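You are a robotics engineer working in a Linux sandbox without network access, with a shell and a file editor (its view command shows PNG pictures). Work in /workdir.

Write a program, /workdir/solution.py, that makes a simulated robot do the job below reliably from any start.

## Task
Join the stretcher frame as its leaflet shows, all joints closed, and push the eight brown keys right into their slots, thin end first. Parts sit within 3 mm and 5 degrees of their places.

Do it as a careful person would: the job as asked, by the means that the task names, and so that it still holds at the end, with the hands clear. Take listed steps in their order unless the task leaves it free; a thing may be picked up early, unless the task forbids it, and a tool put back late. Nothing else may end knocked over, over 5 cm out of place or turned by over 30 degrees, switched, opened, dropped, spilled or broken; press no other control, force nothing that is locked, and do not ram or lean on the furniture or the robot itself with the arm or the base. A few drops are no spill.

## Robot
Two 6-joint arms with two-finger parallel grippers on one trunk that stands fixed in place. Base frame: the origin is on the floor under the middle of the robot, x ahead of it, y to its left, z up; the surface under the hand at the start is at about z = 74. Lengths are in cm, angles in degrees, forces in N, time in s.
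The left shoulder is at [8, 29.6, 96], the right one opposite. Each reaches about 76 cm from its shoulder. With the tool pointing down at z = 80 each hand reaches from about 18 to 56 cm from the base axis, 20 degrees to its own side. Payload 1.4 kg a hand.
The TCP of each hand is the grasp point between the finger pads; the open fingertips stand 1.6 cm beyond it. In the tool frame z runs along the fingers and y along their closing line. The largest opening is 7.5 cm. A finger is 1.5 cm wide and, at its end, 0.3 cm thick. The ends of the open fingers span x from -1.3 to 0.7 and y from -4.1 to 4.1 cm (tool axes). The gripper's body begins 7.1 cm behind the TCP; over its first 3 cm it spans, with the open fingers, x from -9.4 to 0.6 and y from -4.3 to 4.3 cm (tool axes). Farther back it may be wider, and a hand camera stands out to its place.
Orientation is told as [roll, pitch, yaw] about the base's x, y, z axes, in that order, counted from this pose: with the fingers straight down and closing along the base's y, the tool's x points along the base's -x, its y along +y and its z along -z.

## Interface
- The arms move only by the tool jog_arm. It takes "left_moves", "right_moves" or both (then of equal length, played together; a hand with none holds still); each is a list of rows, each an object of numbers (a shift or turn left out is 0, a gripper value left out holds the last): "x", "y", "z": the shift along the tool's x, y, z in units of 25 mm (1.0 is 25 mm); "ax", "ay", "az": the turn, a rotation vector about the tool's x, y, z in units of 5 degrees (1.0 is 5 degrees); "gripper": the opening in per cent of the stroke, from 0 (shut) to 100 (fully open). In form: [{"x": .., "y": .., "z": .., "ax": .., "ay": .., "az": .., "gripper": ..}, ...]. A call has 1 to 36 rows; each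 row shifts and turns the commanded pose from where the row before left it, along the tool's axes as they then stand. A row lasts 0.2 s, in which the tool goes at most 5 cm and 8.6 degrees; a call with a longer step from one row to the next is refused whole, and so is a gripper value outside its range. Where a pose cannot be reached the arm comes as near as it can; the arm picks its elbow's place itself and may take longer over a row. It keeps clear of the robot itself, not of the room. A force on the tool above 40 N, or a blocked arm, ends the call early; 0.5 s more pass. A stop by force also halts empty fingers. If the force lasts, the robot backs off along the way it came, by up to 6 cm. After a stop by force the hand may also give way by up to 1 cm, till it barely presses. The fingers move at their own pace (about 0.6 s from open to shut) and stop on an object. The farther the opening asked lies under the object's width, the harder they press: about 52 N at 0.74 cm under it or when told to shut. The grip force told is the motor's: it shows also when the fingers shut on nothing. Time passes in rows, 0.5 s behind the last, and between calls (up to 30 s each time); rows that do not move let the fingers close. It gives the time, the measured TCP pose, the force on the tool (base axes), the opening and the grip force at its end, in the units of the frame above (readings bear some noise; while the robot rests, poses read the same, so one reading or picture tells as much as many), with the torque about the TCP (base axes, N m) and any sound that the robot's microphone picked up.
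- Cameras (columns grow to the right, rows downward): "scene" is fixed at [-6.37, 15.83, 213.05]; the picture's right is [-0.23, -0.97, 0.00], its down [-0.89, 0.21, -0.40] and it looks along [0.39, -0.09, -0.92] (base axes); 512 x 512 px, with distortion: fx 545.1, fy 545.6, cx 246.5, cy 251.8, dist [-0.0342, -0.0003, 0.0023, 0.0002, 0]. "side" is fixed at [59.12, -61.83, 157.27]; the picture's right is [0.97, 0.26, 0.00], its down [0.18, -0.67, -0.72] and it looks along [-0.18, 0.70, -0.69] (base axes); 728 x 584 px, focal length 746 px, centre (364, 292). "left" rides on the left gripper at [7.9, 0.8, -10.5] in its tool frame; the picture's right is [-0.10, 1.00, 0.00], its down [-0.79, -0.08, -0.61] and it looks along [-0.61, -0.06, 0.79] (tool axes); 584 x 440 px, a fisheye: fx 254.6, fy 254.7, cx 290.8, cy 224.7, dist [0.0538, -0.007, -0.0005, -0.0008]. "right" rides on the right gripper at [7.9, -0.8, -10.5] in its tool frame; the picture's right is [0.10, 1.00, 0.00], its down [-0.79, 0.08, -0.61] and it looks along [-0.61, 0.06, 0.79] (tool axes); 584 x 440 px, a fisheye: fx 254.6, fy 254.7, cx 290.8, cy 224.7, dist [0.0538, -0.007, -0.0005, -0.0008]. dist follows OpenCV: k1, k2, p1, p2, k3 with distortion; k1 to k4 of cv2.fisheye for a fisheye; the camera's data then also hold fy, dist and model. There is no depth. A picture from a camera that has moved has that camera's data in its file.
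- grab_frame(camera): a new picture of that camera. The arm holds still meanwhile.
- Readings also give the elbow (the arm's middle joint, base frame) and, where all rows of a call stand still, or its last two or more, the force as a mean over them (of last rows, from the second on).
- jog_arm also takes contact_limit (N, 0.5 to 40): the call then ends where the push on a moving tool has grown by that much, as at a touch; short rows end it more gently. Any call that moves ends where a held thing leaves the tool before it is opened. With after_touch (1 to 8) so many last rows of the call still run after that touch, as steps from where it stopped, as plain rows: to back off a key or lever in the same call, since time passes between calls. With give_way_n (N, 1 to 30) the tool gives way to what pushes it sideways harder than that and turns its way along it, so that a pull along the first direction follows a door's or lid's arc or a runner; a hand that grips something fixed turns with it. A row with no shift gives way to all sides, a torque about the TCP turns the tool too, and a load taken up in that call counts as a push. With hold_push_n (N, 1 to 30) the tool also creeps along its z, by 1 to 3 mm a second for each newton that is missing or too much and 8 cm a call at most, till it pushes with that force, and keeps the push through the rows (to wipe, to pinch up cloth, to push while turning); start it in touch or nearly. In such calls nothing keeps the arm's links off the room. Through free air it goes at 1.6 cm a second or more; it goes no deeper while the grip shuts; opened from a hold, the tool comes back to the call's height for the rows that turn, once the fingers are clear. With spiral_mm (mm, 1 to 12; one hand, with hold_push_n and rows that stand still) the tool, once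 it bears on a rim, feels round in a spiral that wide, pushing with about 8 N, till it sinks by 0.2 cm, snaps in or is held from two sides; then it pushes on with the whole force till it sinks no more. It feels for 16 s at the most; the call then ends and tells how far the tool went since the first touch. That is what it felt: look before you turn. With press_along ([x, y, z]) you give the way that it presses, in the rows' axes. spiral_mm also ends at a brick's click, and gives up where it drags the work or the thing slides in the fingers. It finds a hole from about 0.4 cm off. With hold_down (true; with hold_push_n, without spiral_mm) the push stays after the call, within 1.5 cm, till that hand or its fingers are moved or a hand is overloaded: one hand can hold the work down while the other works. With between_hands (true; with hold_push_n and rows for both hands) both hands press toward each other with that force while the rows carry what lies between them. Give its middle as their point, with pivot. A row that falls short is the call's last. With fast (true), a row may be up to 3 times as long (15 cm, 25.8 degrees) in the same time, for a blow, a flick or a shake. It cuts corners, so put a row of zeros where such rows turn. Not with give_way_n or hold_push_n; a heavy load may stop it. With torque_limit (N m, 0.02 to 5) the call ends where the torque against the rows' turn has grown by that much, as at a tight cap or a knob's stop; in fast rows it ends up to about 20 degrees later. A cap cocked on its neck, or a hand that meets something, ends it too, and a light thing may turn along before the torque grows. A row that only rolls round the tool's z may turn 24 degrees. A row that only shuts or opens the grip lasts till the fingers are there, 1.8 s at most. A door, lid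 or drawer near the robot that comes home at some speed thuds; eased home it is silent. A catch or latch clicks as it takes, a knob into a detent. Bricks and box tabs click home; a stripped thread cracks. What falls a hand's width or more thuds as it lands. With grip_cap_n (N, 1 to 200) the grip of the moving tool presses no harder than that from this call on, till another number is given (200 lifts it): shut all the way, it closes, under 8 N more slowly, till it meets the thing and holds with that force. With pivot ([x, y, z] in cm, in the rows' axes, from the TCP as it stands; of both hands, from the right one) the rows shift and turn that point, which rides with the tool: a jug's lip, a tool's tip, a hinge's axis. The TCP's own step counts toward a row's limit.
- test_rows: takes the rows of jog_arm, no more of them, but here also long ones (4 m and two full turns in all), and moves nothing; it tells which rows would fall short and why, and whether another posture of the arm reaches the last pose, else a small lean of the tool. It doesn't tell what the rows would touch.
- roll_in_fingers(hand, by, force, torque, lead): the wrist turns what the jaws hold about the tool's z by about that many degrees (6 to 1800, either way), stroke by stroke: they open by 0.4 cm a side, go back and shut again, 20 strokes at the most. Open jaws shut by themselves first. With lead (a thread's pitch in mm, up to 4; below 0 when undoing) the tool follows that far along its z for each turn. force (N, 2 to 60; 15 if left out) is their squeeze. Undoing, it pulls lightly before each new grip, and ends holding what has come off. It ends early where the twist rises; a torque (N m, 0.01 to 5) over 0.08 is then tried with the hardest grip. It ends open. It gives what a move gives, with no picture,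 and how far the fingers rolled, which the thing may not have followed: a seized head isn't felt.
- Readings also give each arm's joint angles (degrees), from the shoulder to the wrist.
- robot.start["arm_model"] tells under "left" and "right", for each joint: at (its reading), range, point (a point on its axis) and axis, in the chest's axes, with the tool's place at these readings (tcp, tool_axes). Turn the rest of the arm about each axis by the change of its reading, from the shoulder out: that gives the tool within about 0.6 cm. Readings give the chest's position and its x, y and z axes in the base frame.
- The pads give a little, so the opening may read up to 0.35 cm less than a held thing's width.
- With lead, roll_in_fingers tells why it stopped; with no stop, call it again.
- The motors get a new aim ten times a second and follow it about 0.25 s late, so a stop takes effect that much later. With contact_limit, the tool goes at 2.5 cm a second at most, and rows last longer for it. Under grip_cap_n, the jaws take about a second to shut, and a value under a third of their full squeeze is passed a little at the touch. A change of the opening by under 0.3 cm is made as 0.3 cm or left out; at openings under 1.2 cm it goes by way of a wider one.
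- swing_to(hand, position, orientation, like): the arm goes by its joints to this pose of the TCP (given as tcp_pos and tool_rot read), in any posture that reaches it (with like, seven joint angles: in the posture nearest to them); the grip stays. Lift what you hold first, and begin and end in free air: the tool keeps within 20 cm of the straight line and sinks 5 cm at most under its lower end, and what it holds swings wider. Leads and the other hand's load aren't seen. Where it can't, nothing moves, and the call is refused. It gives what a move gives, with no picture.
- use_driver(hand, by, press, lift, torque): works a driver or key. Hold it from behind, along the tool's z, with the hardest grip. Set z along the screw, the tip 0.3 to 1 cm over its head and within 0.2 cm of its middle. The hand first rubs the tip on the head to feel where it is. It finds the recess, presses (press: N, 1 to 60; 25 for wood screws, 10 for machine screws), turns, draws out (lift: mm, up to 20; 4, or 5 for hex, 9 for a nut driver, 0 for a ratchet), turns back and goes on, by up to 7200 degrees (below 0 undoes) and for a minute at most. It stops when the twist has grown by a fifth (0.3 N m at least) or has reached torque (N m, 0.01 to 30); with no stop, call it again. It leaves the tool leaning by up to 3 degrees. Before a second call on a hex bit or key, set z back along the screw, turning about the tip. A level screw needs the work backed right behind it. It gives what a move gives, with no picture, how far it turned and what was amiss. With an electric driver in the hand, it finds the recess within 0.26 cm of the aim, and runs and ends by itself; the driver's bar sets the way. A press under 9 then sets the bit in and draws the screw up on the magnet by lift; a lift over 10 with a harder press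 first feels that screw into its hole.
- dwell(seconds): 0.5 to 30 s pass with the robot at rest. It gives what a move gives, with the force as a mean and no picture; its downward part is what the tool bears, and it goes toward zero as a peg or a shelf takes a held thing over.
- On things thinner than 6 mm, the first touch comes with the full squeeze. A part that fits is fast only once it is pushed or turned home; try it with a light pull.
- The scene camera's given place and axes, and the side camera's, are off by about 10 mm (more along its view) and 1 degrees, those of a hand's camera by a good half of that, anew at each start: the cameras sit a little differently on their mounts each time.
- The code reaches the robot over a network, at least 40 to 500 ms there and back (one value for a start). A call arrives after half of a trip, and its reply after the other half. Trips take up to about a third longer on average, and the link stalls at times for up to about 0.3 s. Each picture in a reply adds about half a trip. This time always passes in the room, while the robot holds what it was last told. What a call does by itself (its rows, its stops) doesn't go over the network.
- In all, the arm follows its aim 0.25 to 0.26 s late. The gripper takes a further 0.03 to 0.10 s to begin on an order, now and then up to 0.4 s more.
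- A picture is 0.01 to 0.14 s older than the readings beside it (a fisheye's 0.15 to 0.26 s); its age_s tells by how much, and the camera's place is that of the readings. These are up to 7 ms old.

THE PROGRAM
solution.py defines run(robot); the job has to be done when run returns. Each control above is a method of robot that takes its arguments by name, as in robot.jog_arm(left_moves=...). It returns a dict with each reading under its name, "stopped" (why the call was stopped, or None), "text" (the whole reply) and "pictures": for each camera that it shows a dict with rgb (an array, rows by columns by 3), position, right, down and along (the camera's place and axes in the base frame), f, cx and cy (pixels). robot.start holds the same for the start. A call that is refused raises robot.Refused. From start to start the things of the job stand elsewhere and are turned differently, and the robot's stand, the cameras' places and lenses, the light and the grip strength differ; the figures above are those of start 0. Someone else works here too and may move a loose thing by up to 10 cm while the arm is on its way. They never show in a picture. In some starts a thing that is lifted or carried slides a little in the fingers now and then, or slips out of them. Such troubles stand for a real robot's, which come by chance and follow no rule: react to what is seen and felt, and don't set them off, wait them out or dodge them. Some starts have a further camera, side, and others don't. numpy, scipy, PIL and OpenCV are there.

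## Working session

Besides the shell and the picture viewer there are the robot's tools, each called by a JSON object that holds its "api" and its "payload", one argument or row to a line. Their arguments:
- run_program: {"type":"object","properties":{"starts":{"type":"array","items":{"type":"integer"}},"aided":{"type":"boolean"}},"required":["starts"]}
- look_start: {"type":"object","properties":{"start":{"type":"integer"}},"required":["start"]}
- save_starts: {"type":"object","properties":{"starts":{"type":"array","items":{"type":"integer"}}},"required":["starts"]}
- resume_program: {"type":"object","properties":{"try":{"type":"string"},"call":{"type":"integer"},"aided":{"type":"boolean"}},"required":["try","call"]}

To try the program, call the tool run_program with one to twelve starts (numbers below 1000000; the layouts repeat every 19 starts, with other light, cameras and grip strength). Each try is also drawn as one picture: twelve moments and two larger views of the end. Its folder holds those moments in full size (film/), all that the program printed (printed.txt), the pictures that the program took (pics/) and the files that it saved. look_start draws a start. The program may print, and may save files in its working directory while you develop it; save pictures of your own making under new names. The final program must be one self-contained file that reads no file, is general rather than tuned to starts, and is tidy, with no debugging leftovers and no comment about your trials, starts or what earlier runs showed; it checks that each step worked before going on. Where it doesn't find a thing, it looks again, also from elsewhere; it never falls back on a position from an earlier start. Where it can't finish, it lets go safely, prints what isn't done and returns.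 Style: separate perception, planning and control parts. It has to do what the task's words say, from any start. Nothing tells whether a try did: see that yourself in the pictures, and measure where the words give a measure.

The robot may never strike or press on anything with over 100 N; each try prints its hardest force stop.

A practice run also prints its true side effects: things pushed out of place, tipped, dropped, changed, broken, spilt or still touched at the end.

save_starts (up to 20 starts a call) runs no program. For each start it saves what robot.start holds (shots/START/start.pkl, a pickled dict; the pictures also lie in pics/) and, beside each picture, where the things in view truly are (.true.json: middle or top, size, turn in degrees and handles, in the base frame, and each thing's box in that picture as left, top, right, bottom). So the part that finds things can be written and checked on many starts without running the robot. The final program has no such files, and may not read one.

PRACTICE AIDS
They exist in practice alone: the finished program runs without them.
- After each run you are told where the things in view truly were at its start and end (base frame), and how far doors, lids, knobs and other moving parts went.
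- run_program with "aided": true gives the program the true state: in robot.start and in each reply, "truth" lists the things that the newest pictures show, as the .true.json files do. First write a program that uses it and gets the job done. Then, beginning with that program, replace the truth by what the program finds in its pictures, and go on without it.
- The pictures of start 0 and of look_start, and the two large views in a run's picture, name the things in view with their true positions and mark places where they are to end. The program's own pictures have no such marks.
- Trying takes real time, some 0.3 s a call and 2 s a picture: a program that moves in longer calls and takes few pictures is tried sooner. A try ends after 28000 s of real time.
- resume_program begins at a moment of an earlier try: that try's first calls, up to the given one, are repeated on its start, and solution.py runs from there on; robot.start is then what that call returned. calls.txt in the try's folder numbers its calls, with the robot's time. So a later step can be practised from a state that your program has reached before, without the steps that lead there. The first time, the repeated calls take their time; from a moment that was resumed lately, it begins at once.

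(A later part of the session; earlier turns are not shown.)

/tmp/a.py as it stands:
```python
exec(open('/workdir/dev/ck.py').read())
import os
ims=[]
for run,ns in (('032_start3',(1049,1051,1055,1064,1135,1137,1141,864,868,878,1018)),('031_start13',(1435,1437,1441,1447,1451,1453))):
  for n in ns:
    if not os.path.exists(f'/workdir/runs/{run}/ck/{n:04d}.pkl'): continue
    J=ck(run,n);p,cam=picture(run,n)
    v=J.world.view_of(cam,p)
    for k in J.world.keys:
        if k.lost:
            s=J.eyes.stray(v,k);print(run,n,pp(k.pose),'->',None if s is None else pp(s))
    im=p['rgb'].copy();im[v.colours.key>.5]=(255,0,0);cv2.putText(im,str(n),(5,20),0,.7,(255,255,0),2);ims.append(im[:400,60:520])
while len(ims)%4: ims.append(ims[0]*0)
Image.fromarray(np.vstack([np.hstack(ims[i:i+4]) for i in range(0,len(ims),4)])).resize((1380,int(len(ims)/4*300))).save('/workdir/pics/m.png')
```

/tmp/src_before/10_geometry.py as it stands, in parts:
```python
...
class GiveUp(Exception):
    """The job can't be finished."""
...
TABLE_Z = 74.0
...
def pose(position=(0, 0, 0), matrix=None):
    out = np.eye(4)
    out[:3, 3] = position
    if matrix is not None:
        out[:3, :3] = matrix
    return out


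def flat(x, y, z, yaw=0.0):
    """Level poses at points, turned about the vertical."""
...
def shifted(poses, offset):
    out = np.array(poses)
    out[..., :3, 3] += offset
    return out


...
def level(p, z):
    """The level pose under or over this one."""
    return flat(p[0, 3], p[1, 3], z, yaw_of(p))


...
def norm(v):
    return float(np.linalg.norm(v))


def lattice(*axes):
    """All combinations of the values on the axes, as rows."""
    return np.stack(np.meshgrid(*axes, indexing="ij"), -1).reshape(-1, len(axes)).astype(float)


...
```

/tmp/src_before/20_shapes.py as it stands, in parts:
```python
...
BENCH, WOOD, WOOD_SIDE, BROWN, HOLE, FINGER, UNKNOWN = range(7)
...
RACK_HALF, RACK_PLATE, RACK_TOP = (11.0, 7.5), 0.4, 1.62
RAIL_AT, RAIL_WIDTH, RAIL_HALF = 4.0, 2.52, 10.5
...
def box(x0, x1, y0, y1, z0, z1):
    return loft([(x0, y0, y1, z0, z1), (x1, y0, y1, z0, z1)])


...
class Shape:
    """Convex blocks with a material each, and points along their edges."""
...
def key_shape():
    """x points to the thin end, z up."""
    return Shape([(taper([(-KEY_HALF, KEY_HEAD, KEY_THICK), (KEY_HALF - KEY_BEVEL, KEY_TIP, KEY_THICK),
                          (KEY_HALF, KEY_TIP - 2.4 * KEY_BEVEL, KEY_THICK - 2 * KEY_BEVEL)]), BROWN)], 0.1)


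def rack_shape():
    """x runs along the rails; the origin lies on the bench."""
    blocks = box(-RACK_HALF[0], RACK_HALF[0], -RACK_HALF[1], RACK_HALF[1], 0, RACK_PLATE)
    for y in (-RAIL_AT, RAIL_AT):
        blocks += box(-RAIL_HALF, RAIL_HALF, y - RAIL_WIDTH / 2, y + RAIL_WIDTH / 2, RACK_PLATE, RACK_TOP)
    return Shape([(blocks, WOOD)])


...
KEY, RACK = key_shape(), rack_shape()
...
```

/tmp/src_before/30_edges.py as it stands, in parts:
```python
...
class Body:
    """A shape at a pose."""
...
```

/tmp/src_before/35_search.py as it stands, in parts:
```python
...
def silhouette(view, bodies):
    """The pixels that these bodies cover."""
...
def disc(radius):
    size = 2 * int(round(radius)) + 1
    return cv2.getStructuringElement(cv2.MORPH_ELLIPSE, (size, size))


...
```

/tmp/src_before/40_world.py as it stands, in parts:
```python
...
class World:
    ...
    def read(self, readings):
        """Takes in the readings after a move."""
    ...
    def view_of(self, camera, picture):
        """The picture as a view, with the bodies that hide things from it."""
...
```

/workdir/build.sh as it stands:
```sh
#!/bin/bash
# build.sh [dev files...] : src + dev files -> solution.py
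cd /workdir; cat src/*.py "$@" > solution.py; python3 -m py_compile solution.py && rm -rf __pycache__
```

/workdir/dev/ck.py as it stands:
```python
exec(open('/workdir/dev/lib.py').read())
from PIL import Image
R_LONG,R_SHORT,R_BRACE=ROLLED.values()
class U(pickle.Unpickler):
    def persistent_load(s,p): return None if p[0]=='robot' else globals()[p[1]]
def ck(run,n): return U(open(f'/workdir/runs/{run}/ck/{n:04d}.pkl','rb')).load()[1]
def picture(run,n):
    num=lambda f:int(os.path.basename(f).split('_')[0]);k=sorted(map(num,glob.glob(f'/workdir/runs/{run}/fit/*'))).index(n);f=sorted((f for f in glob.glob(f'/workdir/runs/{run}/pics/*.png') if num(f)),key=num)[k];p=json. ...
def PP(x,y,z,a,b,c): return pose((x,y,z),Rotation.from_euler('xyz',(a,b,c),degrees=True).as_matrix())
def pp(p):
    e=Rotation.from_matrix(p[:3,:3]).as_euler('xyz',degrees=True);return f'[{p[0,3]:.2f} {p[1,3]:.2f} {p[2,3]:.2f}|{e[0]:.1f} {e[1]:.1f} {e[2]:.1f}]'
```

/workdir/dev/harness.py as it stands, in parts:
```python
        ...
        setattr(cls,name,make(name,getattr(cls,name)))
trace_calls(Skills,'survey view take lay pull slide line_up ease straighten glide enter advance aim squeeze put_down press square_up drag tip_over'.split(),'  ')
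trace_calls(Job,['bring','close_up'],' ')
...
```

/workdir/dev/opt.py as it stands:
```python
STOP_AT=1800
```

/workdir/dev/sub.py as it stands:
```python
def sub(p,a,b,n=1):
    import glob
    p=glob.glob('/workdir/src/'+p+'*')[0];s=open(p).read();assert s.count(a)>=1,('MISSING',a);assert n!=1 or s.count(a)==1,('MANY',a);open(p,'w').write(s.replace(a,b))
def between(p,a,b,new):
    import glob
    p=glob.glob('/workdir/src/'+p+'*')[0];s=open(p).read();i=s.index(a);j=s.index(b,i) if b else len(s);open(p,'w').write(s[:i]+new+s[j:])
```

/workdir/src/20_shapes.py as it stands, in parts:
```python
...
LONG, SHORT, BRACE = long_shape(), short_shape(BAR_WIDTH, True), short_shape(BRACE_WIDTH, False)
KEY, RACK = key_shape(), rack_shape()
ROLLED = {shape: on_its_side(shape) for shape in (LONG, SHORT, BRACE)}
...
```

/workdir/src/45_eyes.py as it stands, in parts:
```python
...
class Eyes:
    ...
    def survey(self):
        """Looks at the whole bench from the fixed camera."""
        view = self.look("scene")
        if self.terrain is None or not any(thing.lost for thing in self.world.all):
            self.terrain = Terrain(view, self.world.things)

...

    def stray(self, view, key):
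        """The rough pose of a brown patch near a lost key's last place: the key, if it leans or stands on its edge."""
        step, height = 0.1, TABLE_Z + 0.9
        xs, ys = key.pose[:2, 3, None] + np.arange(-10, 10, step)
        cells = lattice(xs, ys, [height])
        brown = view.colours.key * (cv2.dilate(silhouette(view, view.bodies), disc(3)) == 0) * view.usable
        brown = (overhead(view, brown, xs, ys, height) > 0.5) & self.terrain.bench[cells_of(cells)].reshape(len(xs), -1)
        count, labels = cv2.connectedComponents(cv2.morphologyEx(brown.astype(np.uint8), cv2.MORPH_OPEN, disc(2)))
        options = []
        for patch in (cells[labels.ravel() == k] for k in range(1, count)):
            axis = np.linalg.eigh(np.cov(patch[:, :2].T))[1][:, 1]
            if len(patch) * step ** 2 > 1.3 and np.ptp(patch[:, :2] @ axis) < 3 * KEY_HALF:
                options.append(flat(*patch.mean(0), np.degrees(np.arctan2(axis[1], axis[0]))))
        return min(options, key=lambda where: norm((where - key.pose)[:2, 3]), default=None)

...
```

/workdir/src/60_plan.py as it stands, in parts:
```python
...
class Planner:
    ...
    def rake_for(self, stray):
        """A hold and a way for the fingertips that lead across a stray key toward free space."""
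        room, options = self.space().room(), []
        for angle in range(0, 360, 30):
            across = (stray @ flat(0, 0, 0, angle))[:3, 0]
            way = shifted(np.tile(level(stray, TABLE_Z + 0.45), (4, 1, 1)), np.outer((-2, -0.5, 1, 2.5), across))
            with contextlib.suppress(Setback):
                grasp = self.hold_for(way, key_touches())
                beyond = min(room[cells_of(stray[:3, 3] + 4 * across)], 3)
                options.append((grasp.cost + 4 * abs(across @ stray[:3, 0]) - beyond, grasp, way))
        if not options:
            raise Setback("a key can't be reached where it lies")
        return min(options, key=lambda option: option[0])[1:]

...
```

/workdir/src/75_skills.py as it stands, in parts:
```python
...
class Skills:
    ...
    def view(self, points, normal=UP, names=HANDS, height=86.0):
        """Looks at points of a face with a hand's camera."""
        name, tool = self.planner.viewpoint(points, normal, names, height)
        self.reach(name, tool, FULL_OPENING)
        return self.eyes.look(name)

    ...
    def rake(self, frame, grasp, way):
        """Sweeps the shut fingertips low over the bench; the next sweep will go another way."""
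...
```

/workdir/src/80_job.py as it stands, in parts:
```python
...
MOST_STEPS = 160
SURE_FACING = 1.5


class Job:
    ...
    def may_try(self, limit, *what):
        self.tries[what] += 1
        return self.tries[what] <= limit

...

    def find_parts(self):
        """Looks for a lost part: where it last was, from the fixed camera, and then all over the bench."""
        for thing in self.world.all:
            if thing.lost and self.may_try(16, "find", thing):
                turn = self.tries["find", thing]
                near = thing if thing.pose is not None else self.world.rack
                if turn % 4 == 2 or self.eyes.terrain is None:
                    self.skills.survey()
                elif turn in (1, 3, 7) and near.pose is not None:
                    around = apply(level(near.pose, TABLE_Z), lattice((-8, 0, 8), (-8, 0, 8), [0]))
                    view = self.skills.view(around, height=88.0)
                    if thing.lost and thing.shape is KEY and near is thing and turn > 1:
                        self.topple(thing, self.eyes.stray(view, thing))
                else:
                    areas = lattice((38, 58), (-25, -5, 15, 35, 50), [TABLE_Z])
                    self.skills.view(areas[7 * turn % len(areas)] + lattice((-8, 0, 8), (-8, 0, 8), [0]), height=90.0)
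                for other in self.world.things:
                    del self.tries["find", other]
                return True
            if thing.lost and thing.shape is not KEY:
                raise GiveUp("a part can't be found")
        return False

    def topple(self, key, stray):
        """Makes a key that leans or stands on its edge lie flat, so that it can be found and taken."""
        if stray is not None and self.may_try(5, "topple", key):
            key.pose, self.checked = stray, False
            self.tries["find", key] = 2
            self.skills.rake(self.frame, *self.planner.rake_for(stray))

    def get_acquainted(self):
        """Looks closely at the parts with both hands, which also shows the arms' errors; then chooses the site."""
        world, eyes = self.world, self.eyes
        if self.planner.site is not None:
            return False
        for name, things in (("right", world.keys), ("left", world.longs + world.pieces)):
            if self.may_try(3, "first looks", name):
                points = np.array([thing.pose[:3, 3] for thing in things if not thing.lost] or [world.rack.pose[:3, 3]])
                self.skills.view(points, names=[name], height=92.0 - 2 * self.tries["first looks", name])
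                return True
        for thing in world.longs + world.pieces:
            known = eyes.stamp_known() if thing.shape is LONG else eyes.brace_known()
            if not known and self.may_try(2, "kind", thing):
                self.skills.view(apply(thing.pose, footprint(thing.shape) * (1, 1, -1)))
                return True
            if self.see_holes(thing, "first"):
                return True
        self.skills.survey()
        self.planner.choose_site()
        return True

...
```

View /workdir/pics/m.png

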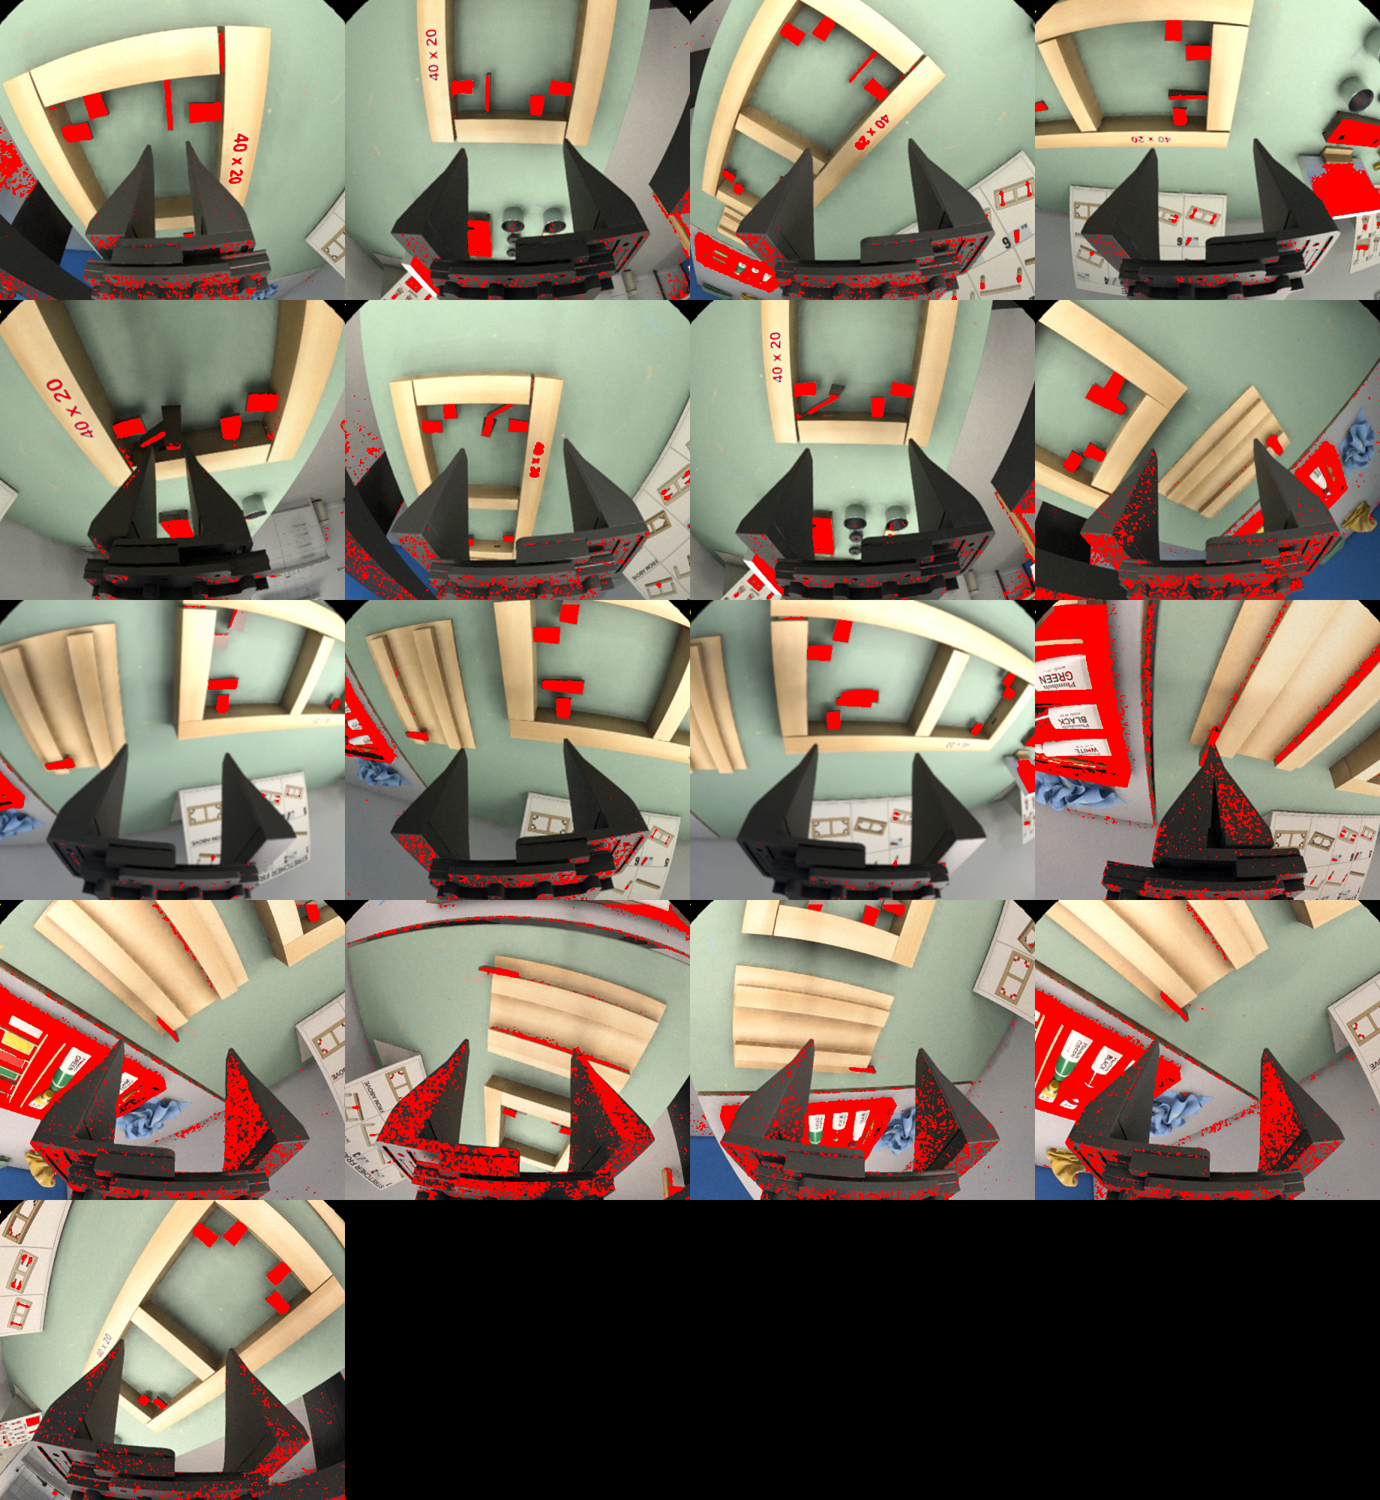

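```bash
cd /workdir && sed -n '/^class Colours/,/^def \|^class [A-BD-Z]/p' src/30_edges.py | head -60; sed -n '/^def silhouette/,/^def /p' src/*.py | head -30; sed -n '/^def rack_shape/,/^def /p' src/20_shapes.py; cat > /tmp/b.py <<'EOF'
exec(open('/workdir/dev/ck.py').read())
ims=[]
for run,n in (('031_start13',1435),('031_start13',1441),('031_start13',1447),('032_start3',878)):
    J=ck(run,n);p,cam=picture(run,n)
    v=J.world.view_of(cam,p)
    sil=silhouette(v,[J.world.rack])>0
    m=(v.colours.key>.5)&sil
    c,l=cv2.connectedComponents(m.astype(np.uint8))
    top=np.median(p['rgb'][sil],0)
    print(n,'rack',top)
    for k in range(1,c):
        if (l==k).sum()>25: print('  ',(l==k).sum(),np.argwhere(l==k).mean(0).round(),np.median(p['rgb'][l==k],0))
EOF
python3 /tmp/b.py
```

```text
class Colours:
    """Maps of how much each pixel looks like bench, pale wood or a brown key, judged against the bench's hue."""

    def __init__(self, view):
        smooth = cv2.GaussianBlur(view.rgb, (0, 0), 0.8)
        logs = np.log(smooth + 5)
        red, yellow = logs[..., 0] - logs[..., 1], logs[..., 1] - logs[..., 2]
        green = (red < -0.03) & (yellow > 0) & (smooth[..., 1] > 70) & view.usable
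        counts, edges = np.histogram(red[green], np.arange(-0.35, 0, 0.02))
        green &= np.abs(red - edges[counts.argmax()] - 0.01) < 0.04
        if not green.any():
            green = view.usable
        red, yellow, bright = (image - np.median(image[green]) for image in (red, yellow, logs[..., 1]))
        lit = (ramp(smooth.max(2), 25, 50) * view.usable).astype(np.float32)
        self.bench = lit * ramp(-np.abs(red + 0.02), -0.13, -0.07) * ramp(yellow, -0.12, -0.06)
        self.wood = lit * ramp(red, 0.05, 0.12) * ramp(yellow + 0.1 * ramp(bright, 0.1, 0.25), -0.06, 0.02)
        self.key = lit * ramp(red - 0.6 * yellow, 0.17, 0.24) * ramp(-bright, 0.0, 0.2) * (red < 0.6)


def align(view, bodies, group, spread, pivot):
def silhouette(view, bodies):
    """The pixels that these bodies cover."""
    mask = np.zeros(view.usable.shape, np.uint8)
    for body in bodies:
        place = view.local(body)
        for corners in body.shape.corners:
            steps = np.linspace(0, 1, 9)[:, None, None]
            points = apply(place, corners[:4] + steps * (corners[4:] - corners[:4]))
            for piece in zip(points, points[1:]):
                piece = np.vstack(piece)
                piece = piece[piece[:, 2] > 0.5]
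                if len(piece) > 2:
                    cv2.fillConvexPoly(mask, cv2.convexHull(np.rint(view.pixels(piece)).astype(np.int32)), 1)
    return mask


def overhead(view, image, xs, ys, z):
def rack_shape():
    """x runs along the rails; the origin lies on the bench."""
    blocks = box(-RACK_HALF[0], RACK_HALF[0], -RACK_HALF[1], RACK_HALF[1], 0, RACK_PLATE)
    for y in (-RAIL_AT, RAIL_AT):
        blocks += box(-RAIL_HALF, RAIL_HALF, y - RAIL_WIDTH / 2, y + RAIL_WIDTH / 2, RACK_PLATE, RACK_TOP)
    return Shape([(blocks, WOOD)])


def on_its_side(shape):
1435 rack [226. 191. 147.]
   118 [ 26. 383.] [134.  99.  68.]
   26 [ 47. 371.] [136.  101.5  69. ]
   2377 [127. 467.] [109.  74.  43.]
   26 [ 88. 349.] [132.   97.5  65. ]
   28 [131. 326.] [98. 71. 48.]
   29 [153. 315.] [103.  76.  51.]
   34 [170. 302.] [68.  47.5 31. ]
   204 [184. 298.] [81.  59.  44.5]
1441 rack [231. 193. 148.]
   301 [ 97. 273.] [124.  96.  78.]
   50 [174. 272.] [131.  95.  61.]
   460 [189. 323.] [121.  86.  56.]
   959 [228. 394.] [54. 46. 43.]
   47 [226. 365.] [60. 50. 45.]
1447 rack [243. 204. 156.]
   42 [202. 209.] [81. 71. 66.]
   51 [214. 200.] [82. 73. 67.]
   117 [226. 284.] [118.  88.  69.]
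878 rack [188. 159. 114.]
   233 [181. 158.] [88. 65. 47.]
```

```bash
cd /workdir && cat > /tmp/e.py <<'EOF'
exec(open('/workdir/dev/sub.py').read())
between('20','def rack_shape():','def on_its_side','''def rack_shape(plate=True):
    """x runs along the rails; the origin lies on the bench."""
    blocks = box(-RACK_HALF[0], RACK_HALF[0], -RACK_HALF[1], RACK_HALF[1], 0, RACK_PLATE) if plate else []
    for y in (-RAIL_AT, RAIL_AT):
        blocks += box(-RAIL_HALF, RAIL_HALF, y - RAIL_WIDTH / 2, y + RAIL_WIDTH / 2, RACK_PLATE, RACK_TOP)
    return Shape([(blocks, WOOD)])


''')
sub('20','KEY, RACK = key_shape(), rack_shape()','KEY, RACK, RAILS = key_shape(), rack_shape(), rack_shape(plate=False)')
sub('45','''        brown = view.colours.key * (cv2.dilate(silhouette(view, view.bodies), disc(3)) == 0) * view.usable
''','''        known = silhouette(view, [Body(RAILS, body.pose) if body.shape is RACK else body for body in view.bodies])
        brown = view.colours.key * (cv2.dilate(known, disc(2)) == 0) * view.usable
''')
sub('45','cv2.MORPH_OPEN, disc(2)))\n        options','cv2.MORPH_OPEN, disc(1)))\n        options')
sub('45','len(patch) * step ** 2 > 1.3 and','len(patch) * step ** 2 > 1.0 and')
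sub('60','''        for angle in range(0, 360, 30):
            across = (stray @ flat(0, 0, 0, angle))[:3, 0]
            way = shifted(np.tile(level(stray, TABLE_Z + 0.45), (4, 1, 1)), np.outer((-2, -0.5, 1, 2.5), across))''','''        for angle, height in itertools.product(range(0, 360, 30), (0.45, RACK_TOP)):
            across = (stray @ flat(0, 0, 0, angle))[:3, 0]
            way = shifted(np.tile(level(stray, TABLE_Z + height), (4, 1, 1)), np.outer((-2, -0.5, 1, 2.5), across))''')
sub('60','grasp.cost + 4 * abs(across @ stray[:3, 0]) - beyond','grasp.cost + 4 * (abs(across @ stray[:3, 0]) + height) - beyond')
EOF
python3 /tmp/e.py; ./build.sh; sed -i 's/s=J.eyes.stray(v,k);print(run,n,pp(k.pose),.->.,None if s is None else pp(s))/s=J.eyes.stray(v,k);print(run,n,pp(k.pose),"->",None if s is None else pp(s),end=" ");g=s is not None and J.planner.rake_for(s);print(g and (g[0].name,round(g[0].cost,1),g[1][0][:3,3].round(1),g[1][-1][:3,3].round(1)))/' /tmp/a.py; python3 /tmp/a.py
```

```text
032_start3 1049 [39.16 34.10 75.74|-0.1 0.6 85.9] -> [39.08 33.44 74.90|0.0 0.0 87.5] ('left', np.float64(2.4), array([40.2, 35.1, 74.4]), array([37.7, 31.3, 74.4]))
032_start3 1051 [39.16 34.10 75.74|-0.1 0.6 85.9] -> [39.20 33.78 74.90|0.0 0.0 89.1] ('left', np.float64(2.6), array([39.2, 35.8, 74.4]), array([39.2, 31.3, 74.4]))
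032_start3 1055 [39.16 34.10 75.74|-0.1 0.6 85.9] -> [39.19 33.91 74.90|0.0 0.0 87.9] ('left', np.float64(2.0), array([38.3, 35.7, 74.4]), array([40.4, 31.7, 74.4]))
032_start3 1064 [39.16 34.10 75.74|-0.1 0.6 85.9] -> [39.50 33.77 74.90|0.0 0.0 93.9] ('left', np.float64(1.0), array([41.2, 34.9, 75.6]), array([37.4, 32.4, 75.6]))
032_start3 1135 [39.12 36.38 75.71|0.0 -0.0 80.0] -> None False
032_start3 1135 [39.16 34.10 75.74|-0.1 0.6 85.9] -> None False
032_start3 1137 [39.12 36.38 75.71|0.0 -0.0 80.0] -> [38.62 33.69 74.90|0.0 0.0 58.6] ('left', np.float64(0.2), array([37.7, 35.4, 74.4]), array([39.8, 31.5, 74.4]))
032_start3 1137 [39.16 34.10 75.74|-0.1 0.6 85.9] -> [38.62 33.69 74.90|0.0 0.0 58.5] ('left', np.float64(0.2), array([37.7, 35.4, 74.4]), array([39.8, 31.5, 74.4]))
032_start3 1141 [39.12 36.38 75.71|0.0 -0.0 80.0] -> [39.77 35.54 74.90|0.0 0.0 -146.7] ('left', np.float64(3.0), array([41.4, 36.6, 74.4]), array([37.7, 34.2, 74.4]))
032_start3 1141 [39.16 34.10 75.74|-0.1 0.6 85.9] -> [39.79 35.53 74.90|0.0 0.0 -145.9] ('left', np.float64(3.0), array([41.5, 36.7, 74.4]), array([37.7, 34.1, 74.4]))
032_start3 864 [39.20 3.75 75.70|-0.0 -0.0 -80.7] -> [39.23 7.12 74.90|0.0 0.0 91.3] ('left', np.float64(2.7), array([41.2,  7.2, 74.4]), array([36.7,  7.1, 74.4]))
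032_start3 868 [39.20 3.75 75.70|-0.0 -0.0 -80.7] -> [39.07 6.87 74.90|0.0 0.0 94.6] ('left', np.float64(2.7), array([41.1,  7. , 74.4]), array([36.6,  6.7, 74.4]))
032_start3 878 [39.20 3.75 75.70|-0.0 -0.0 -80.7] -> [39.17 7.01 74.90|0.0 0.0 95.0] ('left', np.float64(2.7), array([41.2,  7.2, 74.4]), array([36.7,  6.8, 74.4]))
032_start3 1018 [39.20 3.75 75.70|-0.0 -0.0 -80.7] -> [38.91 9.42 74.90|0.0 0.0 99.0] ('left', np.float64(0.2), array([40.9,  9.7, 74.4]), array([36.4,  9. , 74.4]))
032_start3 1018 [37.86 6.70 74.25|-0.0 -0.0 -88.0] -> [38.91 9.42 74.90|0.0 0.0 99.3] ('left', np.float64(0.2), array([40.9,  9.7, 74.4]), array([36.4,  9. , 74.4]))
031_start13 1435 [58.59 -34.26 74.65|0.1 -0.2 51.4] -> None False
031_start13 1437 [58.59 -34.26 74.65|0.1 -0.2 51.4] -> [62.23 -34.26 74.90|0.0 0.0 175.3] ('right', np.float64(6.9), array([ 62.4, -32.3,  74.4]), array([ 62. , -36.8,  74.4]))
031_start13 1441 [58.59 -34.26 74.65|0.1 -0.2 51.4] -> None False
031_start13 1447 [58.59 -34.26 74.65|0.1 -0.2 51.4] -> [62.37 -34.61 74.90|0.0 0.0 178.0] ('right', np.float64(7.1), array([ 62.4, -32.6,  74.4]), array([ 62.3, -37.1,  74.4]))
031_start13 1451 [58.59 -34.26 74.65|0.1 -0.2 51.4] -> [61.92 -34.28 74.90|0.0 0.0 176.0] ('right', np.float64(6.8), array([ 62.1, -32.3,  74.4]), array([ 61.7, -36.8,  74.4]))
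031_start13 1453 [58.59 -34.26 74.65|0.1 -0.2 51.4] -> None False
```

```bash
cd /workdir && cat > /tmp/e.py <<'EOF'
exec(open('/workdir/dev/sub.py').read())
between('80','    def find_parts(self):','    def get_acquainted','''    def find_parts(self):
        for thing in self.world.all:
            if thing.lost and self.may_try(24, "find", thing):
                self.look_for(thing, self.tries["find", thing])
                for other in self.world.things:
                    del self.tries["find", other]
                return True
            if thing.lost and thing.shape is not KEY:
                raise GiveUp("a part can't be found")
        return False

    def look_for(self, thing, turn):
        """Looks for a lost part: by turns where it last was, from the fixed camera, and all over the bench."""
        if turn % 4 == 2 or self.eyes.terrain is None:
            return self.skills.survey()
        last = thing.pose if thing.pose is not None else self.world.rack.pose
        if turn in (1, 3, 5, 9, 13) and last is not None:
            centre = level(last, TABLE_Z)[:3, 3]
        else:
            self.tries["area"] += 1
            centre = SEARCH_AREAS[7 * self.tries["area"] % len(SEARCH_AREAS)]
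        view = self.skills.view(centre + lattice((-8, 0, 8), (-8, 0, 8), [0]), height=88.0)
        if thing.lost and thing.shape is KEY and thing.pose is not None and turn > 1:
            self.topple(thing, self.eyes.stray(view, centre))

    def topple(self, key, stray):
        """Makes a key that leans or stands on its edge lie flat, so that it can be found and taken."""
        if stray is not None and self.may_try(6, "topple", key):
            key.pose, self.checked = stray, False
            self.tries["find", key] = 2
            self.skills.rake(self.frame, *self.planner.rake_for(stray))

''')
sub('80','SURE_FACING = 1.5\n','SURE_FACING = 1.5\nSEARCH_AREAS = lattice((38, 58), (-25, -5, 15, 35, 50), [TABLE_Z])\n')
sub('45','''    def stray(self, view, key):
        """The rough pose of a brown patch near a lost key's last place: the key, if it leans or stands on its edge."""''','''    def stray(self, view, centre):
        """The rough pose of the unknown brown patch nearest to a point: a key that leans or stands on its edge."""''')
sub('45','key.pose[:2, 3, None] + np.arange(-10, 10, step)','centre[:2, None] + np.arange(-11, 11, step)')
sub('45','norm((where - key.pose)[:2, 3])','norm(where[:3, 3] - centre)')
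sub('60','''(0.45, RACK_TOP)):''','''(0.7, RACK_TOP)):''')
sub('60','''            way = shifted(np.tile(level(stray, TABLE_Z + height), (4, 1, 1)), np.outer((-2, -0.5, 1, 2.5), across))''','''            along = abs(across @ stray[:3, 0])
            offsets = np.linspace(-1.4 - 2 * along, 1.5, 4)
            way = shifted(np.tile(level(stray, TABLE_Z + height), (4, 1, 1)), np.outer(offsets, across))''')
sub('60','4 * (abs(across @ stray[:3, 0]) + height)','4 * along + 8 * height')
EOF
python3 /tmp/e.py; ./build.sh; sed -i 's/stray(v,k)/stray(v,k.pose[:3,3])/' /tmp/a.py; python3 /tmp/a.py | cut -c1-200; cat dev/all.sh
```

```text
032_start3 1049 [39.16 34.10 75.74|-0.1 0.6 85.9] -> [39.08 33.44 74.90|0.0 0.0 87.5] ('left', np.float64(2.7), array([37.7, 33.5, 74.7]), array([40.6, 33.4, 74.7]))
032_start3 1051 [39.16 34.10 75.74|-0.1 0.6 85.9] -> [39.20 33.78 74.90|0.0 0.0 89.1] ('left', np.float64(3.7), array([40.6, 33.8, 74.7]), array([37.7, 33.8, 74.7]))
032_start3 1055 [39.16 34.10 75.74|-0.1 0.6 85.9] -> [39.19 33.91 74.90|0.0 0.0 87.9] ('left', np.float64(3.7), array([40.6, 33.9, 74.7]), array([37.7, 34. , 74.7]))
032_start3 1064 [39.16 34.10 75.74|-0.1 0.6 85.9] -> [39.50 33.77 74.90|0.0 0.0 93.9] ('left', np.float64(3.7), array([40.9, 33.9, 74.7]), array([38. , 33.7, 74.7]))
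032_start3 1135 [39.12 36.38 75.71|0.0 -0.0 80.0] -> None False
032_start3 1135 [39.16 34.10 75.74|-0.1 0.6 85.9] -> None False
032_start3 1137 [39.12 36.38 75.71|0.0 -0.0 80.0] -> [38.62 33.69 74.90|0.0 0.0 58.6] ('left', np.float64(1.0), array([37.4, 34.4, 74.7]), array([39.9, 32.9, 74.7]))
032_start3 1137 [39.16 34.10 75.74|-0.1 0.6 85.9] -> [38.62 33.69 74.90|0.0 0.0 58.5] ('left', np.float64(1.0), array([37.4, 34.4, 74.7]), array([39.9, 32.9, 74.7]))
032_start3 1141 [39.12 36.38 75.71|0.0 -0.0 80.0] -> [39.77 35.54 74.90|0.0 0.0 -146.7] ('left', np.float64(2.7), array([39. , 36.7, 74.7]), array([40.6, 34.3, 74.7]))
032_start3 1141 [39.16 34.10 75.74|-0.1 0.6 85.9] -> [39.79 35.53 74.90|0.0 0.0 -145.9] ('left', np.float64(2.7), array([39. , 36.7, 74.7]), array([40.6, 34.3, 74.7]))
032_start3 864 [39.20 3.75 75.70|-0.0 -0.0 -80.7] -> [39.23 7.12 74.90|0.0 0.0 91.3] ('left', np.float64(1.8), array([40.6,  7.2, 74.7]), array([37.7,  7.1, 74.7]))
032_start3 868 [39.20 3.75 75.70|-0.0 -0.0 -80.7] -> [39.07 6.87 74.90|0.0 0.0 94.6] ('left', np.float64(1.8), array([40.5,  7. , 74.7]), array([37.6,  6.8, 74.7]))
032_start3 878 [39.20 3.75 75.70|-0.0 -0.0 -80.7] -> [39.17 7.01 74.90|0.0 0.0 95.0] ('left', np.float64(1.8), array([40.6,  7.1, 74.7]), array([37.7,  6.9, 74.7]))
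032_start3 1018 [39.20 3.75 75.70|-0.0 -0.0 -80.7] -> [38.91 9.42 74.90|0.0 0.0 99.0] ('left', np.float64(0.1), array([40.3,  9.6, 74.7]), array([37.4,  9.2, 74.7]))
032_start3 1018 [37.86 6.70 74.25|-0.0 -0.0 -88.0] -> [38.91 9.42 74.90|0.0 0.0 99.3] ('left', np.float64(0.1), array([40.3,  9.6, 74.7]), array([37.4,  9.2, 74.7]))
031_start13 1435 [58.59 -34.26 74.65|0.1 -0.2 51.4] -> None False
031_start13 1437 [58.59 -34.26 74.65|0.1 -0.2 51.4] -> [62.23 -34.26 74.90|0.0 0.0 175.3] ('right', np.float64(6.8), array([ 62.3, -32.9,  74.7]), array([ 62.1, -35.8,  74.7]))
031_start13 1441 [58.59 -34.26 74.65|0.1 -0.2 51.4] -> None False
031_start13 1447 [58.59 -34.26 74.65|0.1 -0.2 51.4] -> [62.37 -34.61 74.90|0.0 0.0 178.0] ('right', np.float64(6.8), array([ 62.4, -33.2,  74.7]), array([ 62.3, -36.1,  74.7]))
031_start13 1451 [58.59 -34.26 74.65|0.1 -0.2 51.4] -> [61.92 -34.28 74.90|0.0 0.0 176.0] ('right', np.float64(6.7), array([ 62. , -32.9,  74.7]), array([ 61.8, -35.8,  74.7]))
031_start13 1453 [58.59 -34.26 74.65|0.1 -0.2 51.4] -> None False
cd /workdir/dev; (OMP_NUM_THREADS=1 timeout 560 python3 fake.py 0 1 2 3 4 5 6 7 8 9 > /tmp/a.txt 2>&1 & OMP_NUM_THREADS=1 timeout 560 python3 fake.py 10 11 12 13 14 15 16 17 18 > /tmp/b.txt 2>&1; wait); cat /tmp/a.txt /tmp/b.txt | sed 's/ site.*takes/ takes/' | cut -c1-170 | uniq | awk '/^  DROPPED|^  DRAG/{printf "%s",$0;next}{print}'
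```

```bash
cd /workdir && sed -i "s/drag tip_over'/drag tip_over rake seek draw_out'/" dev/harness.py && ./build.sh && bash dev/all.sh | tail -25; ls runs/032_start3/ck | tr '\n' ' ' | tail -c 300; echo "RESUME='/workdir/runs/032_start3/ck/1049.pkl'
STOP_AT=1300" > dev/opt.py && ./build.sh dev/harness.py dev/opt.py
```

```text
0 takes 28 pulls 0 tips 0
1 takes 28 pulls 1 tips 0
2 takes 22 pulls 0 tips 0
3 takes 22 pulls 0 tips 0
4 takes 26 pulls 0 tips 0
5 takes 29 pulls 2 tips 0
6 takes 28 pulls 0 tips 0
7 takes 29 pulls 0 tips 0
8 takes 23 pulls 0 tips 0
9 takes 28 pulls 0 tips 0
10 takes 27 pulls 0 tips 0
11 takes 27 pulls 0 tips 0
12 takes 26 pulls 0 tips 0
13 takes 23 pulls 1 tips 0
14 takes 27 pulls 0 tips 0
15 takes 28 pulls 1 tips 0
16 takes 25 pulls 1 tips 0
17 takes 28 pulls 0 tips 0
18 takes 24 pulls 0 tips 0
kl 1057.pkl 1060.pkl 1062.pkl 1064.pkl 1067.pkl 1070.pkl 1072.pkl 1074.pkl 1076.pkl 1079.pkl 1081.pkl 1083.pkl 1086.pkl 1135.pkl 1137.pkl 1139.pkl 1141.pkl 1143.pkl 1146.pkl 1148.pkl 1150.pkl 1153.pkl 1156.pkl 1158.pkl 1160.pkl 1162.pkl 1165.pkl 1167.pkl 1169.pkl 1172.pkl 1176.pkl 1192.pkl 1196.pkl 
```

{"api": "resume_program", "payload": {
  "try": "032_start3",
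  "call": 1049,
  "aided": true
}}

```text
start 3: the program ran to its end; ended at 2043 s after 119 calls; force stops 0; side effects: none; picture: runs/033_start3/film.png
truly, at the start (base frame, cm): stamped stretcher bar middle [54.6, 14.2, 75.7], turned -89.0 degrees; long stretcher bar middle [25.6, 5.6, 75.7], turned 88.0 degrees; short stretcher bar middle [39.2, 13.3, 75.7], turned 83.0 degrees; short stretcher bar middle [34.6, 39.1, 75.7], turned -111.0 degrees; cross brace middle [55.2, 39.6, 75.7], turned -93.0 degrees; canvas key middle [36.1, -10.6, 75.9], turned 177.0 degrees; canvas key middle [35.7, -18.6, 75.9], turned 177.0 degrees; canvas key middle [41.3, -10.9, 75.9], turned 177.0 degrees; canvas key middle [40.9, -18.9, 75.9], turned 177.0 degrees; canvas key middle [46.5, -11.2, 75.9], turned 177.0 degrees; canvas key middle [46.1, -19.2, 75.9], turned 177.0 degrees; canvas key middle [51.7, -11.5, 75.9], turned 177.0 degrees; canvas key middle [51.3, -19.5, 75.9], turned 177.0 degrees; paint box middle [43.8, -47.0, 75.3], turned -90.0 degrees; green small tube middle [44.4, -40.4, 75.4], turned -90.0 degrees; yellow small tube middle [44.4, -53.6, 75.4], turned 90.0 degrees
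truly, at the end (base frame, cm): stamped stretcher bar middle [46.9, 19.2, 75.7], turned -89.0 degrees; long stretcher bar middle [30.1, 19.0, 75.7], turned 91.0 degrees; short stretcher bar middle [38.7, 0.7, 75.7], turned 91.0 degrees; short stretcher bar middle [38.3, 37.5, 75.7], turned -89.0 degrees; cross brace middle [38.5, 19.1, 75.7], turned -89.0 degrees; canvas key middle [32.0, 5.8, 75.7], turned 85.0 degrees; canvas key middle [35.5, 2.3, 75.7], turned -180.0 degrees; canvas key middle [45.1, 32.4, 75.7], turned -89.0 degrees; canvas key middle [42.0, 8.2, 74.2], turned -177.0 degrees; canvas key middle [45.3, 6.0, 75.7], turned -84.0 degrees; canvas key middle [41.5, 35.8, 75.7], turned 1.0 degrees; canvas key middle [31.7, 32.2, 75.7], turned 89.0 degrees; canvas key middle [35.2, 35.7, 75.7], turned 2.0 degrees; dipper cup middle [29.0, 56.5, 75.7], turned 90.0 degrees; dipper cup middle [37.0, 56.5, 75.7], turned 90.0 degrees; head rail middle [29.0, 68.5, 74.6], turned -90.0 degrees
Not done: 1 of the keys are not right in.
```

```bash
cd /workdir; grep -v '^      #' runs/033_start3/log.txt | cut -c1-170 | head -120
```

```text
STEP 1049 t=1829.3 s3[-0.28  0.44  1.91] s5[-0.29  0.12  1.85] b4[-0.26  0.26  1.69] L2[-0.52  0.62  0.18] keys 2.39 2.37 2.32 2.30 2.40 2.47
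  view [39.16 34.1  74.  ]
    look 1051 left 0.9s r0:151/184! S1:121/132 L2:121/131 s3:116/137 b4:22/22! s5:147/167! LOST k9
STEP 1051 t=1836.5 s3[-0.28  0.45  1.92] s5[-0.29  0.14  1.85] b4[-0.28  0.28  1.68] L2[-0.53  0.65  0.12] keys 2.39 2.37 2.32 2.30 2.40 2.46
  survey
    look 1053 scene 3.0s r0:152/184 S1:154/164 L2:104/156 s3:58/71 b4:61/62 s5:59/59 LOST k9
STEP 1053 t=1841.9 s3[-0.28  0.45  1.91] s5[-0.29  0.15  1.9 ] b4[-0.28  0.29  1.77] L2[-0.54  0.65  0.12] keys 2.39 2.37 2.32 2.31 2.40 2.46
  view [39.16 34.1  74.  ]
    look 1055 left 0.9s r0:20/21 S1:159/177 L2:192/201 s3:39/52 b4:103/107 s5:32/34 LOST k9
  rake left hold(at1.6 flip1 p15 sk-15.0) c3.7 [[[ 0.04 -1.    0.   40.59]
  [ 1.    0.04  0.   33.83]
  [ 0.    0.    1.   74.7 ]
  [ 0.    0.    0.    1.  ]]

 [[ 0.04 -1.    0.   39.62]
  [ 1.    0.04  0.   33.87]
  [ 0.    0.    1.   74.7 ]
  [ 0.    0.    0.    1.  ]]

 [[ 0.04 -1.    0.   38.65]
  [ 1.    0.04  0.   33.9 ]
  [ 0.    0.    1.   74.7 ]
  [ 0.    0.    0.    1.  ]]

 [[ 0.04 -1.    0.   37.69]
  [ 1.    0.04  0.   33.94]
  [ 0.    0.    1.   74.7 ]
  [ 0.    0.    0.    1.  ]]]
    look 1062 left 1.2s r0:14/15 S1:164/172 L2:123/130 s3:156/177 b4:125/125 s5:13/14 k11:8/29!
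STEP 1062 t=1863.3 s3[-0.23  0.47  1.75] s5[-0.28  0.24  1.74] b4[-0.3   0.37  1.69] L2[-0.49  0.69  0.02] keys 2.39 2.37 2.32 2.31 2.40 2.46
 bring k9[37.02 33.63 74.25|0.0 -0.0 106.9]
  take k9[37.02 33.63 74.25|0.0 -0.0 106.9] left hold(at-1.9 flip0 p7 sk0)
    look 1064 left 0.4s r0:14/15! S1:193/203 L2:190/197 s3:53/55 b4:66/67 s5:13/14! k11:8/29! k12:9/19!
    look 1066 left 0.4s r0:14/15! S1:189/197 L2:179/187 s3:37/38 b4:57/57 s5:13/14! k11:8/29! k12:4/19!
    look 1070 left 0.4s r0:14/15! S1:189/196 L2:179/187 s3:36/38 b4:57/57 s5:13/14! k11:8/29! k12:5/19!
    look 1077 left 0.4s r0:14/15! S1:198/204 L2:185/194 s3:36/37 b4:54/54 s5:13/14! k9:19/26 k11:5/13! k12:5/19!
      held k9 [36.95 33.68 75.66|-0.7 -0.7 108.7] grip [-2.00 0.08 1.82|179.9 -6.0 177.9] T[39.0, 33.0, 75.6] 19.0 tip [-0.35 -3.2  -0.02] open 0.75
    look 1079 left 0.5s r0:14/15! S1:189/198 L2:188/195 s3:65/76 b4:58/59 s5:13/14! k9:23/26 k11:7/23!
      held k9 [39.02 32.93 76.52|-0.2 0.6 85.5] grip [-1.99 0.08 1.86|179.9 -7.0 177.9] T[41.0, 32.2, 76.5] -4.0 tip [-1.08  0.16  0.79] open 0.75
  enter left slot(s3,-3.2)
    look 1084 left 0.4s r0:14/15! S1:187/189 L2:186/194 s3:56/67 b4:67/68 s5:13/14! k9:23/26 k11:6/23!
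      held k9 [39.14 32.66 75.65|0.2 -0.5 84.2] grip [-2.00 0.08 1.82|179.8 -6.1 177.9] T[41.2, 31.9, 75.6] -6.0 tip [-1.37 -0.01 -0.04] open 0.75
  seek left slot(s3,-3.2)
  aim left slot(s3,-3.2)
    look 1087 left 0.5s r0:14/15! S1:190/198 L2:179/188 s3:84/102 b4:37/37 s5:13/14! k9:23/26 k11:7/23!
      held k9 [39.19 33.68 75.68|0.2 -0.5 84.5] grip [-1.99 0.08 1.82|179.7 -6.1 177.8] T[41.2, 33.0, 75.6] -5.0 tip [-0.35 -0.08 -0.01] open 0.75
  advance left slot(s3,-3.2) [-0.03  1.    0.  ] 0.32 6
    look 1090 left 0.3s r0:14/15! S1:192/205 L2:174/186 s3:85/105 b4:14/14 s5:13/14! k9:11/15
      held k9 [39.15 34.67 75.80|0.1 -0.5 84.6] grip [-1.99 0.07 1.82|179.6 -6.0 177.9] T[41.2, 34.0, 75.7] -5.0 tip [ 0.63 -0.11  0.12] open 0.75
  advance left slot(s3,-3.2) [0.1  1.11 0.  ] 0.18 5
    look 1092 left 0.4s r0:14/15! S1:194/208 L2:164/178 s3:97/118 b4:14/14! s5:13/14! k9:12/13 k11:10/23!
      held k9 [39.22 35.66 75.84|-0.0 -0.4 84.4] grip [-1.98 0.07 1.83|179.7 -6.2 178.0] T[41.3, 35.0, 75.7] -5.0 tip [ 1.6  -0.27  0.15] open 0.78
    look 1095 left 0.4s r0:14/15! S1:198/207 L2:162/172 s3:104/118 b4:14/14! s5:13/14! k12:15/27 k13:11/22!
STEP 1095 t=1914.2 s3[-0.21  0.57  1.97] s5[-0.31  0.23  1.81] b4[-0.33  0.36  1.93] L2[-0.49  0.76  0.05] keys 2.40 2.37 2.32 2.43 2.40 2.46 1.59
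  squeeze slot(s3,-3.2) k9[39.22 35.63 75.70|-0.0 -0.2 84.0] left hold(at0.4 flip0 p0 sk0) c1.2
    look 1097 left 0.3s r0:19/22 S1:181/194 L2:137/146 s3:113/133 b4:118/122 s5:22/22
    look 1100 left 0.3s r0:15/16 S1:184/194 L2:130/134 s3:129/148 b4:119/125 s5:8/8
    look 1108 left 0.5s r0:22/23 S1:179/186 L2:133/140 s3:133/148 b4:111/117 s5:15/15 k13:5/10!
STEP 1108 t=1937.7 s3[-0.2   0.49  1.4 ] s5[-0.3   0.24  1.64] b4[-0.25  0.34  1.43] L2[-0.39  0.67 -0.01] keys 2.40 2.37 2.32 2.40 2.40 2.45 2.43
 close_up
  view [36.5  35.49 76.67]
    look 1110 left 0.3s r0:22/23! S1:195/208 L2:128/128 s3:93/121 b4:68/69 s5:15/15!
  view [36.57  3.93 76.62]
    look 1112 left 0.3s r0:319/323 S1:57/67 L2:89/97 s3:93/121! b4:68/69! s5:110/130
STEP 1112 t=1947.3 s3[-0.25  0.46  1.57] s5[-0.23  0.19  1.55] b4[-0.25  0.36  1.52] L2[-0.46  0.66  0.06] keys 2.40 2.37 2.32 2.40 2.40 2.44 2.43
 close_up
  press L2[27.55 19.22 75.69|-0.3 0.1 -89.9] left hold(at-3.1 flip1 p0 sk0) c0.2 0.0
  take L2[27.55 19.22 75.69|-0.3 0.1 -89.9] left hold(at-3.1 flip1 p0 sk0)
    look 1114 left 0.4s r0:319/323! S1:157/158 L2:148/149 s3:8/10 b4:141/145 s5:110/130! k8:12/24! k13:2/6!
  square_up left 0.0
    look 1126 left 0.3s r0:319/323! S1:133/145 L2:95/96 s3:8/10! b4:164/177 s5:110/130! k8:0/7! k13:2/6!
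      held L2 [28.54 19.61 75.70|-0.0 -0.0 -89.8] grip [3.16 -0.04 0.76|-178.5 -0.1 -0.0] T[30.5, 19.0, 75.7] 90.0 misfit [-0.05  0.18  0.02] off -0.02 S [45.51 19.73 75.
    look 1130 left 0.4s r0:319/323! S1:150/158 L2:156/157 s3:5/7 b4:146/152 s5:110/130! k8:7/19! k12:9/16
STEP 1130 t=1975.3 s3[-0.01  0.12 -0.11] s5[-0.09  0.05  0.24] b4[-0.23  0.09 -0.09] L2[-0.2   0.24  0.07] keys 2.40 2.37 2.32 2.40 2.40 2.44 2.43
 close_up
  view [37.03 35.65 76.67]
    look 1132 left 0.2s r0:319/323! S1:52/63 L2:102/113 s3:81/118 b4:146/152! s5:110/130! k8:7/19! k11:10/17
  view [36.98  3.86 76.62]
    look 1134 left 0.3s r0:321/324 S1:76/86 L2:75/76 s3:81/118! b4:146/152! s5:143/152 k11:10/17!
STEP 1134 t=1986.6 s3[-0.05  0.06  0.07] s5[-0.02  0.01  0.05] b4[-0.14  0.05 -0.07] L2[-0.01  0.21  0.28] keys 2.39 2.37 2.32 2.40 2.40 2.44 2.42
 close_up
  press S1[45.41 19.64 75.68|-0.2 -0.1 90.0] left hold(at3.1 flip0 p0 sk0) c0.2 0.0
  take S1[45.41 19.64 75.68|-0.2 -0.1 90.0] left hold(at3.1 flip0 p0 sk0)
    look 1136 left 0.3s r0:321/324! S1:141/147 L2:181/186 s3:4/6 b4:163/167 s5:143/152! k11:10/17!
    look 1139 left 0.3s r0:321/324! S1:139/143 L2:176/182 s3:4/6! b4:182/185 s5:143/152! k11:10/17! k12:4/13! k13:4/8!
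  square_up left 0.0
    look 1152 left 0.3s r0:321/324! S1:82/86 L2:144/166 s3:4/6! b4:187/200 s5:143/152! k11:10/17! k12:7/15! k13:4/8!
      held S1 [44.87 19.72 75.70|-0.0 0.0 90.6] grip [3.20 0.02 0.57|-177.8 0.4 180.0] T[47.1, 19.0, 75.7] -90.0 RACK 0.10 gap 0.20
    look 1155 left 0.3s r0:321/324! S1:85/90 L2:144/166 s3:4/6! b4:187/200 s5:143/152! k11:10/17! k12:4/14! k13:4/8!
      held S1 [44.82 19.79 75.70|-0.0 0.0 90.6] grip [3.19 0.02 0.57|-177.5 0.6 180.0] T[47.0, 19.0, 75.7] -90.0 RACK 0.08 gap 0.19
    look 1157 left 0.3s r0:321/324! S1:87/96 L2:149/169 s3:4/6! b4:186/200 s5:143/152! k11:10/17! k12:5/14! k13:4/8!
      held S1 [44.80 19.85 75.70|-0.0 0.0 90.7] grip [3.19 0.01 0.58|-177.5 0.8 180.0] T[47.0, 19.1, 75.7] -89.0 RACK 0.04 gap 0.22
    look 1161 left 0.2s r0:321/324! S1:137/145 L2:171/187 s3:4/6! b4:166/178 s5:143/152! k11:10/17!
STEP 1161 t=2021.3 s3[-0.02  0.17 -0.35] s5[-0.02  0.08 -0.36] b4[-0.07  0.09  0.13] L2[0.03 0.17 0.17] keys 2.39 2.37 2.32 2.40 2.40 2.44 2.42
 close_up
  view [36.33 35.58 76.7 ]
    look 1163 left 0.2s r0:321/324! S1:63/77 L2:128/142 s3:105/128 b4:166/178! s5:143/152!
  view [36.76  4.03 76.7 ]
    look 1166 right 0.5s r0:146/172 S1:179/215 L2:100/111 s3:33/42 b4:79/83 s5:95/111 k9:3/8! k13:5/10!
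STEP 1166 t=2036.1 s3[-0.05  0.1   0.39] s5[-0.06  0.07  0.25] b4[-0.04  0.08  0.15] L2[-0.04  0.1   0.25] keys 2.40 2.37 2.32 2.40 2.41 2.44 2.42
 close_up
END 1167 s3[-0.05  0.1   0.39] s5[-0.06  0.02  0.25] b4[-0.04  0.08  0.15] L2[-0.04  0.1   0.25] keys 2.40 2.37 2.32 2.40 2.41 2.44 2.42 206s cpu 21
TRUE gap 0.00 rack 0.02
```

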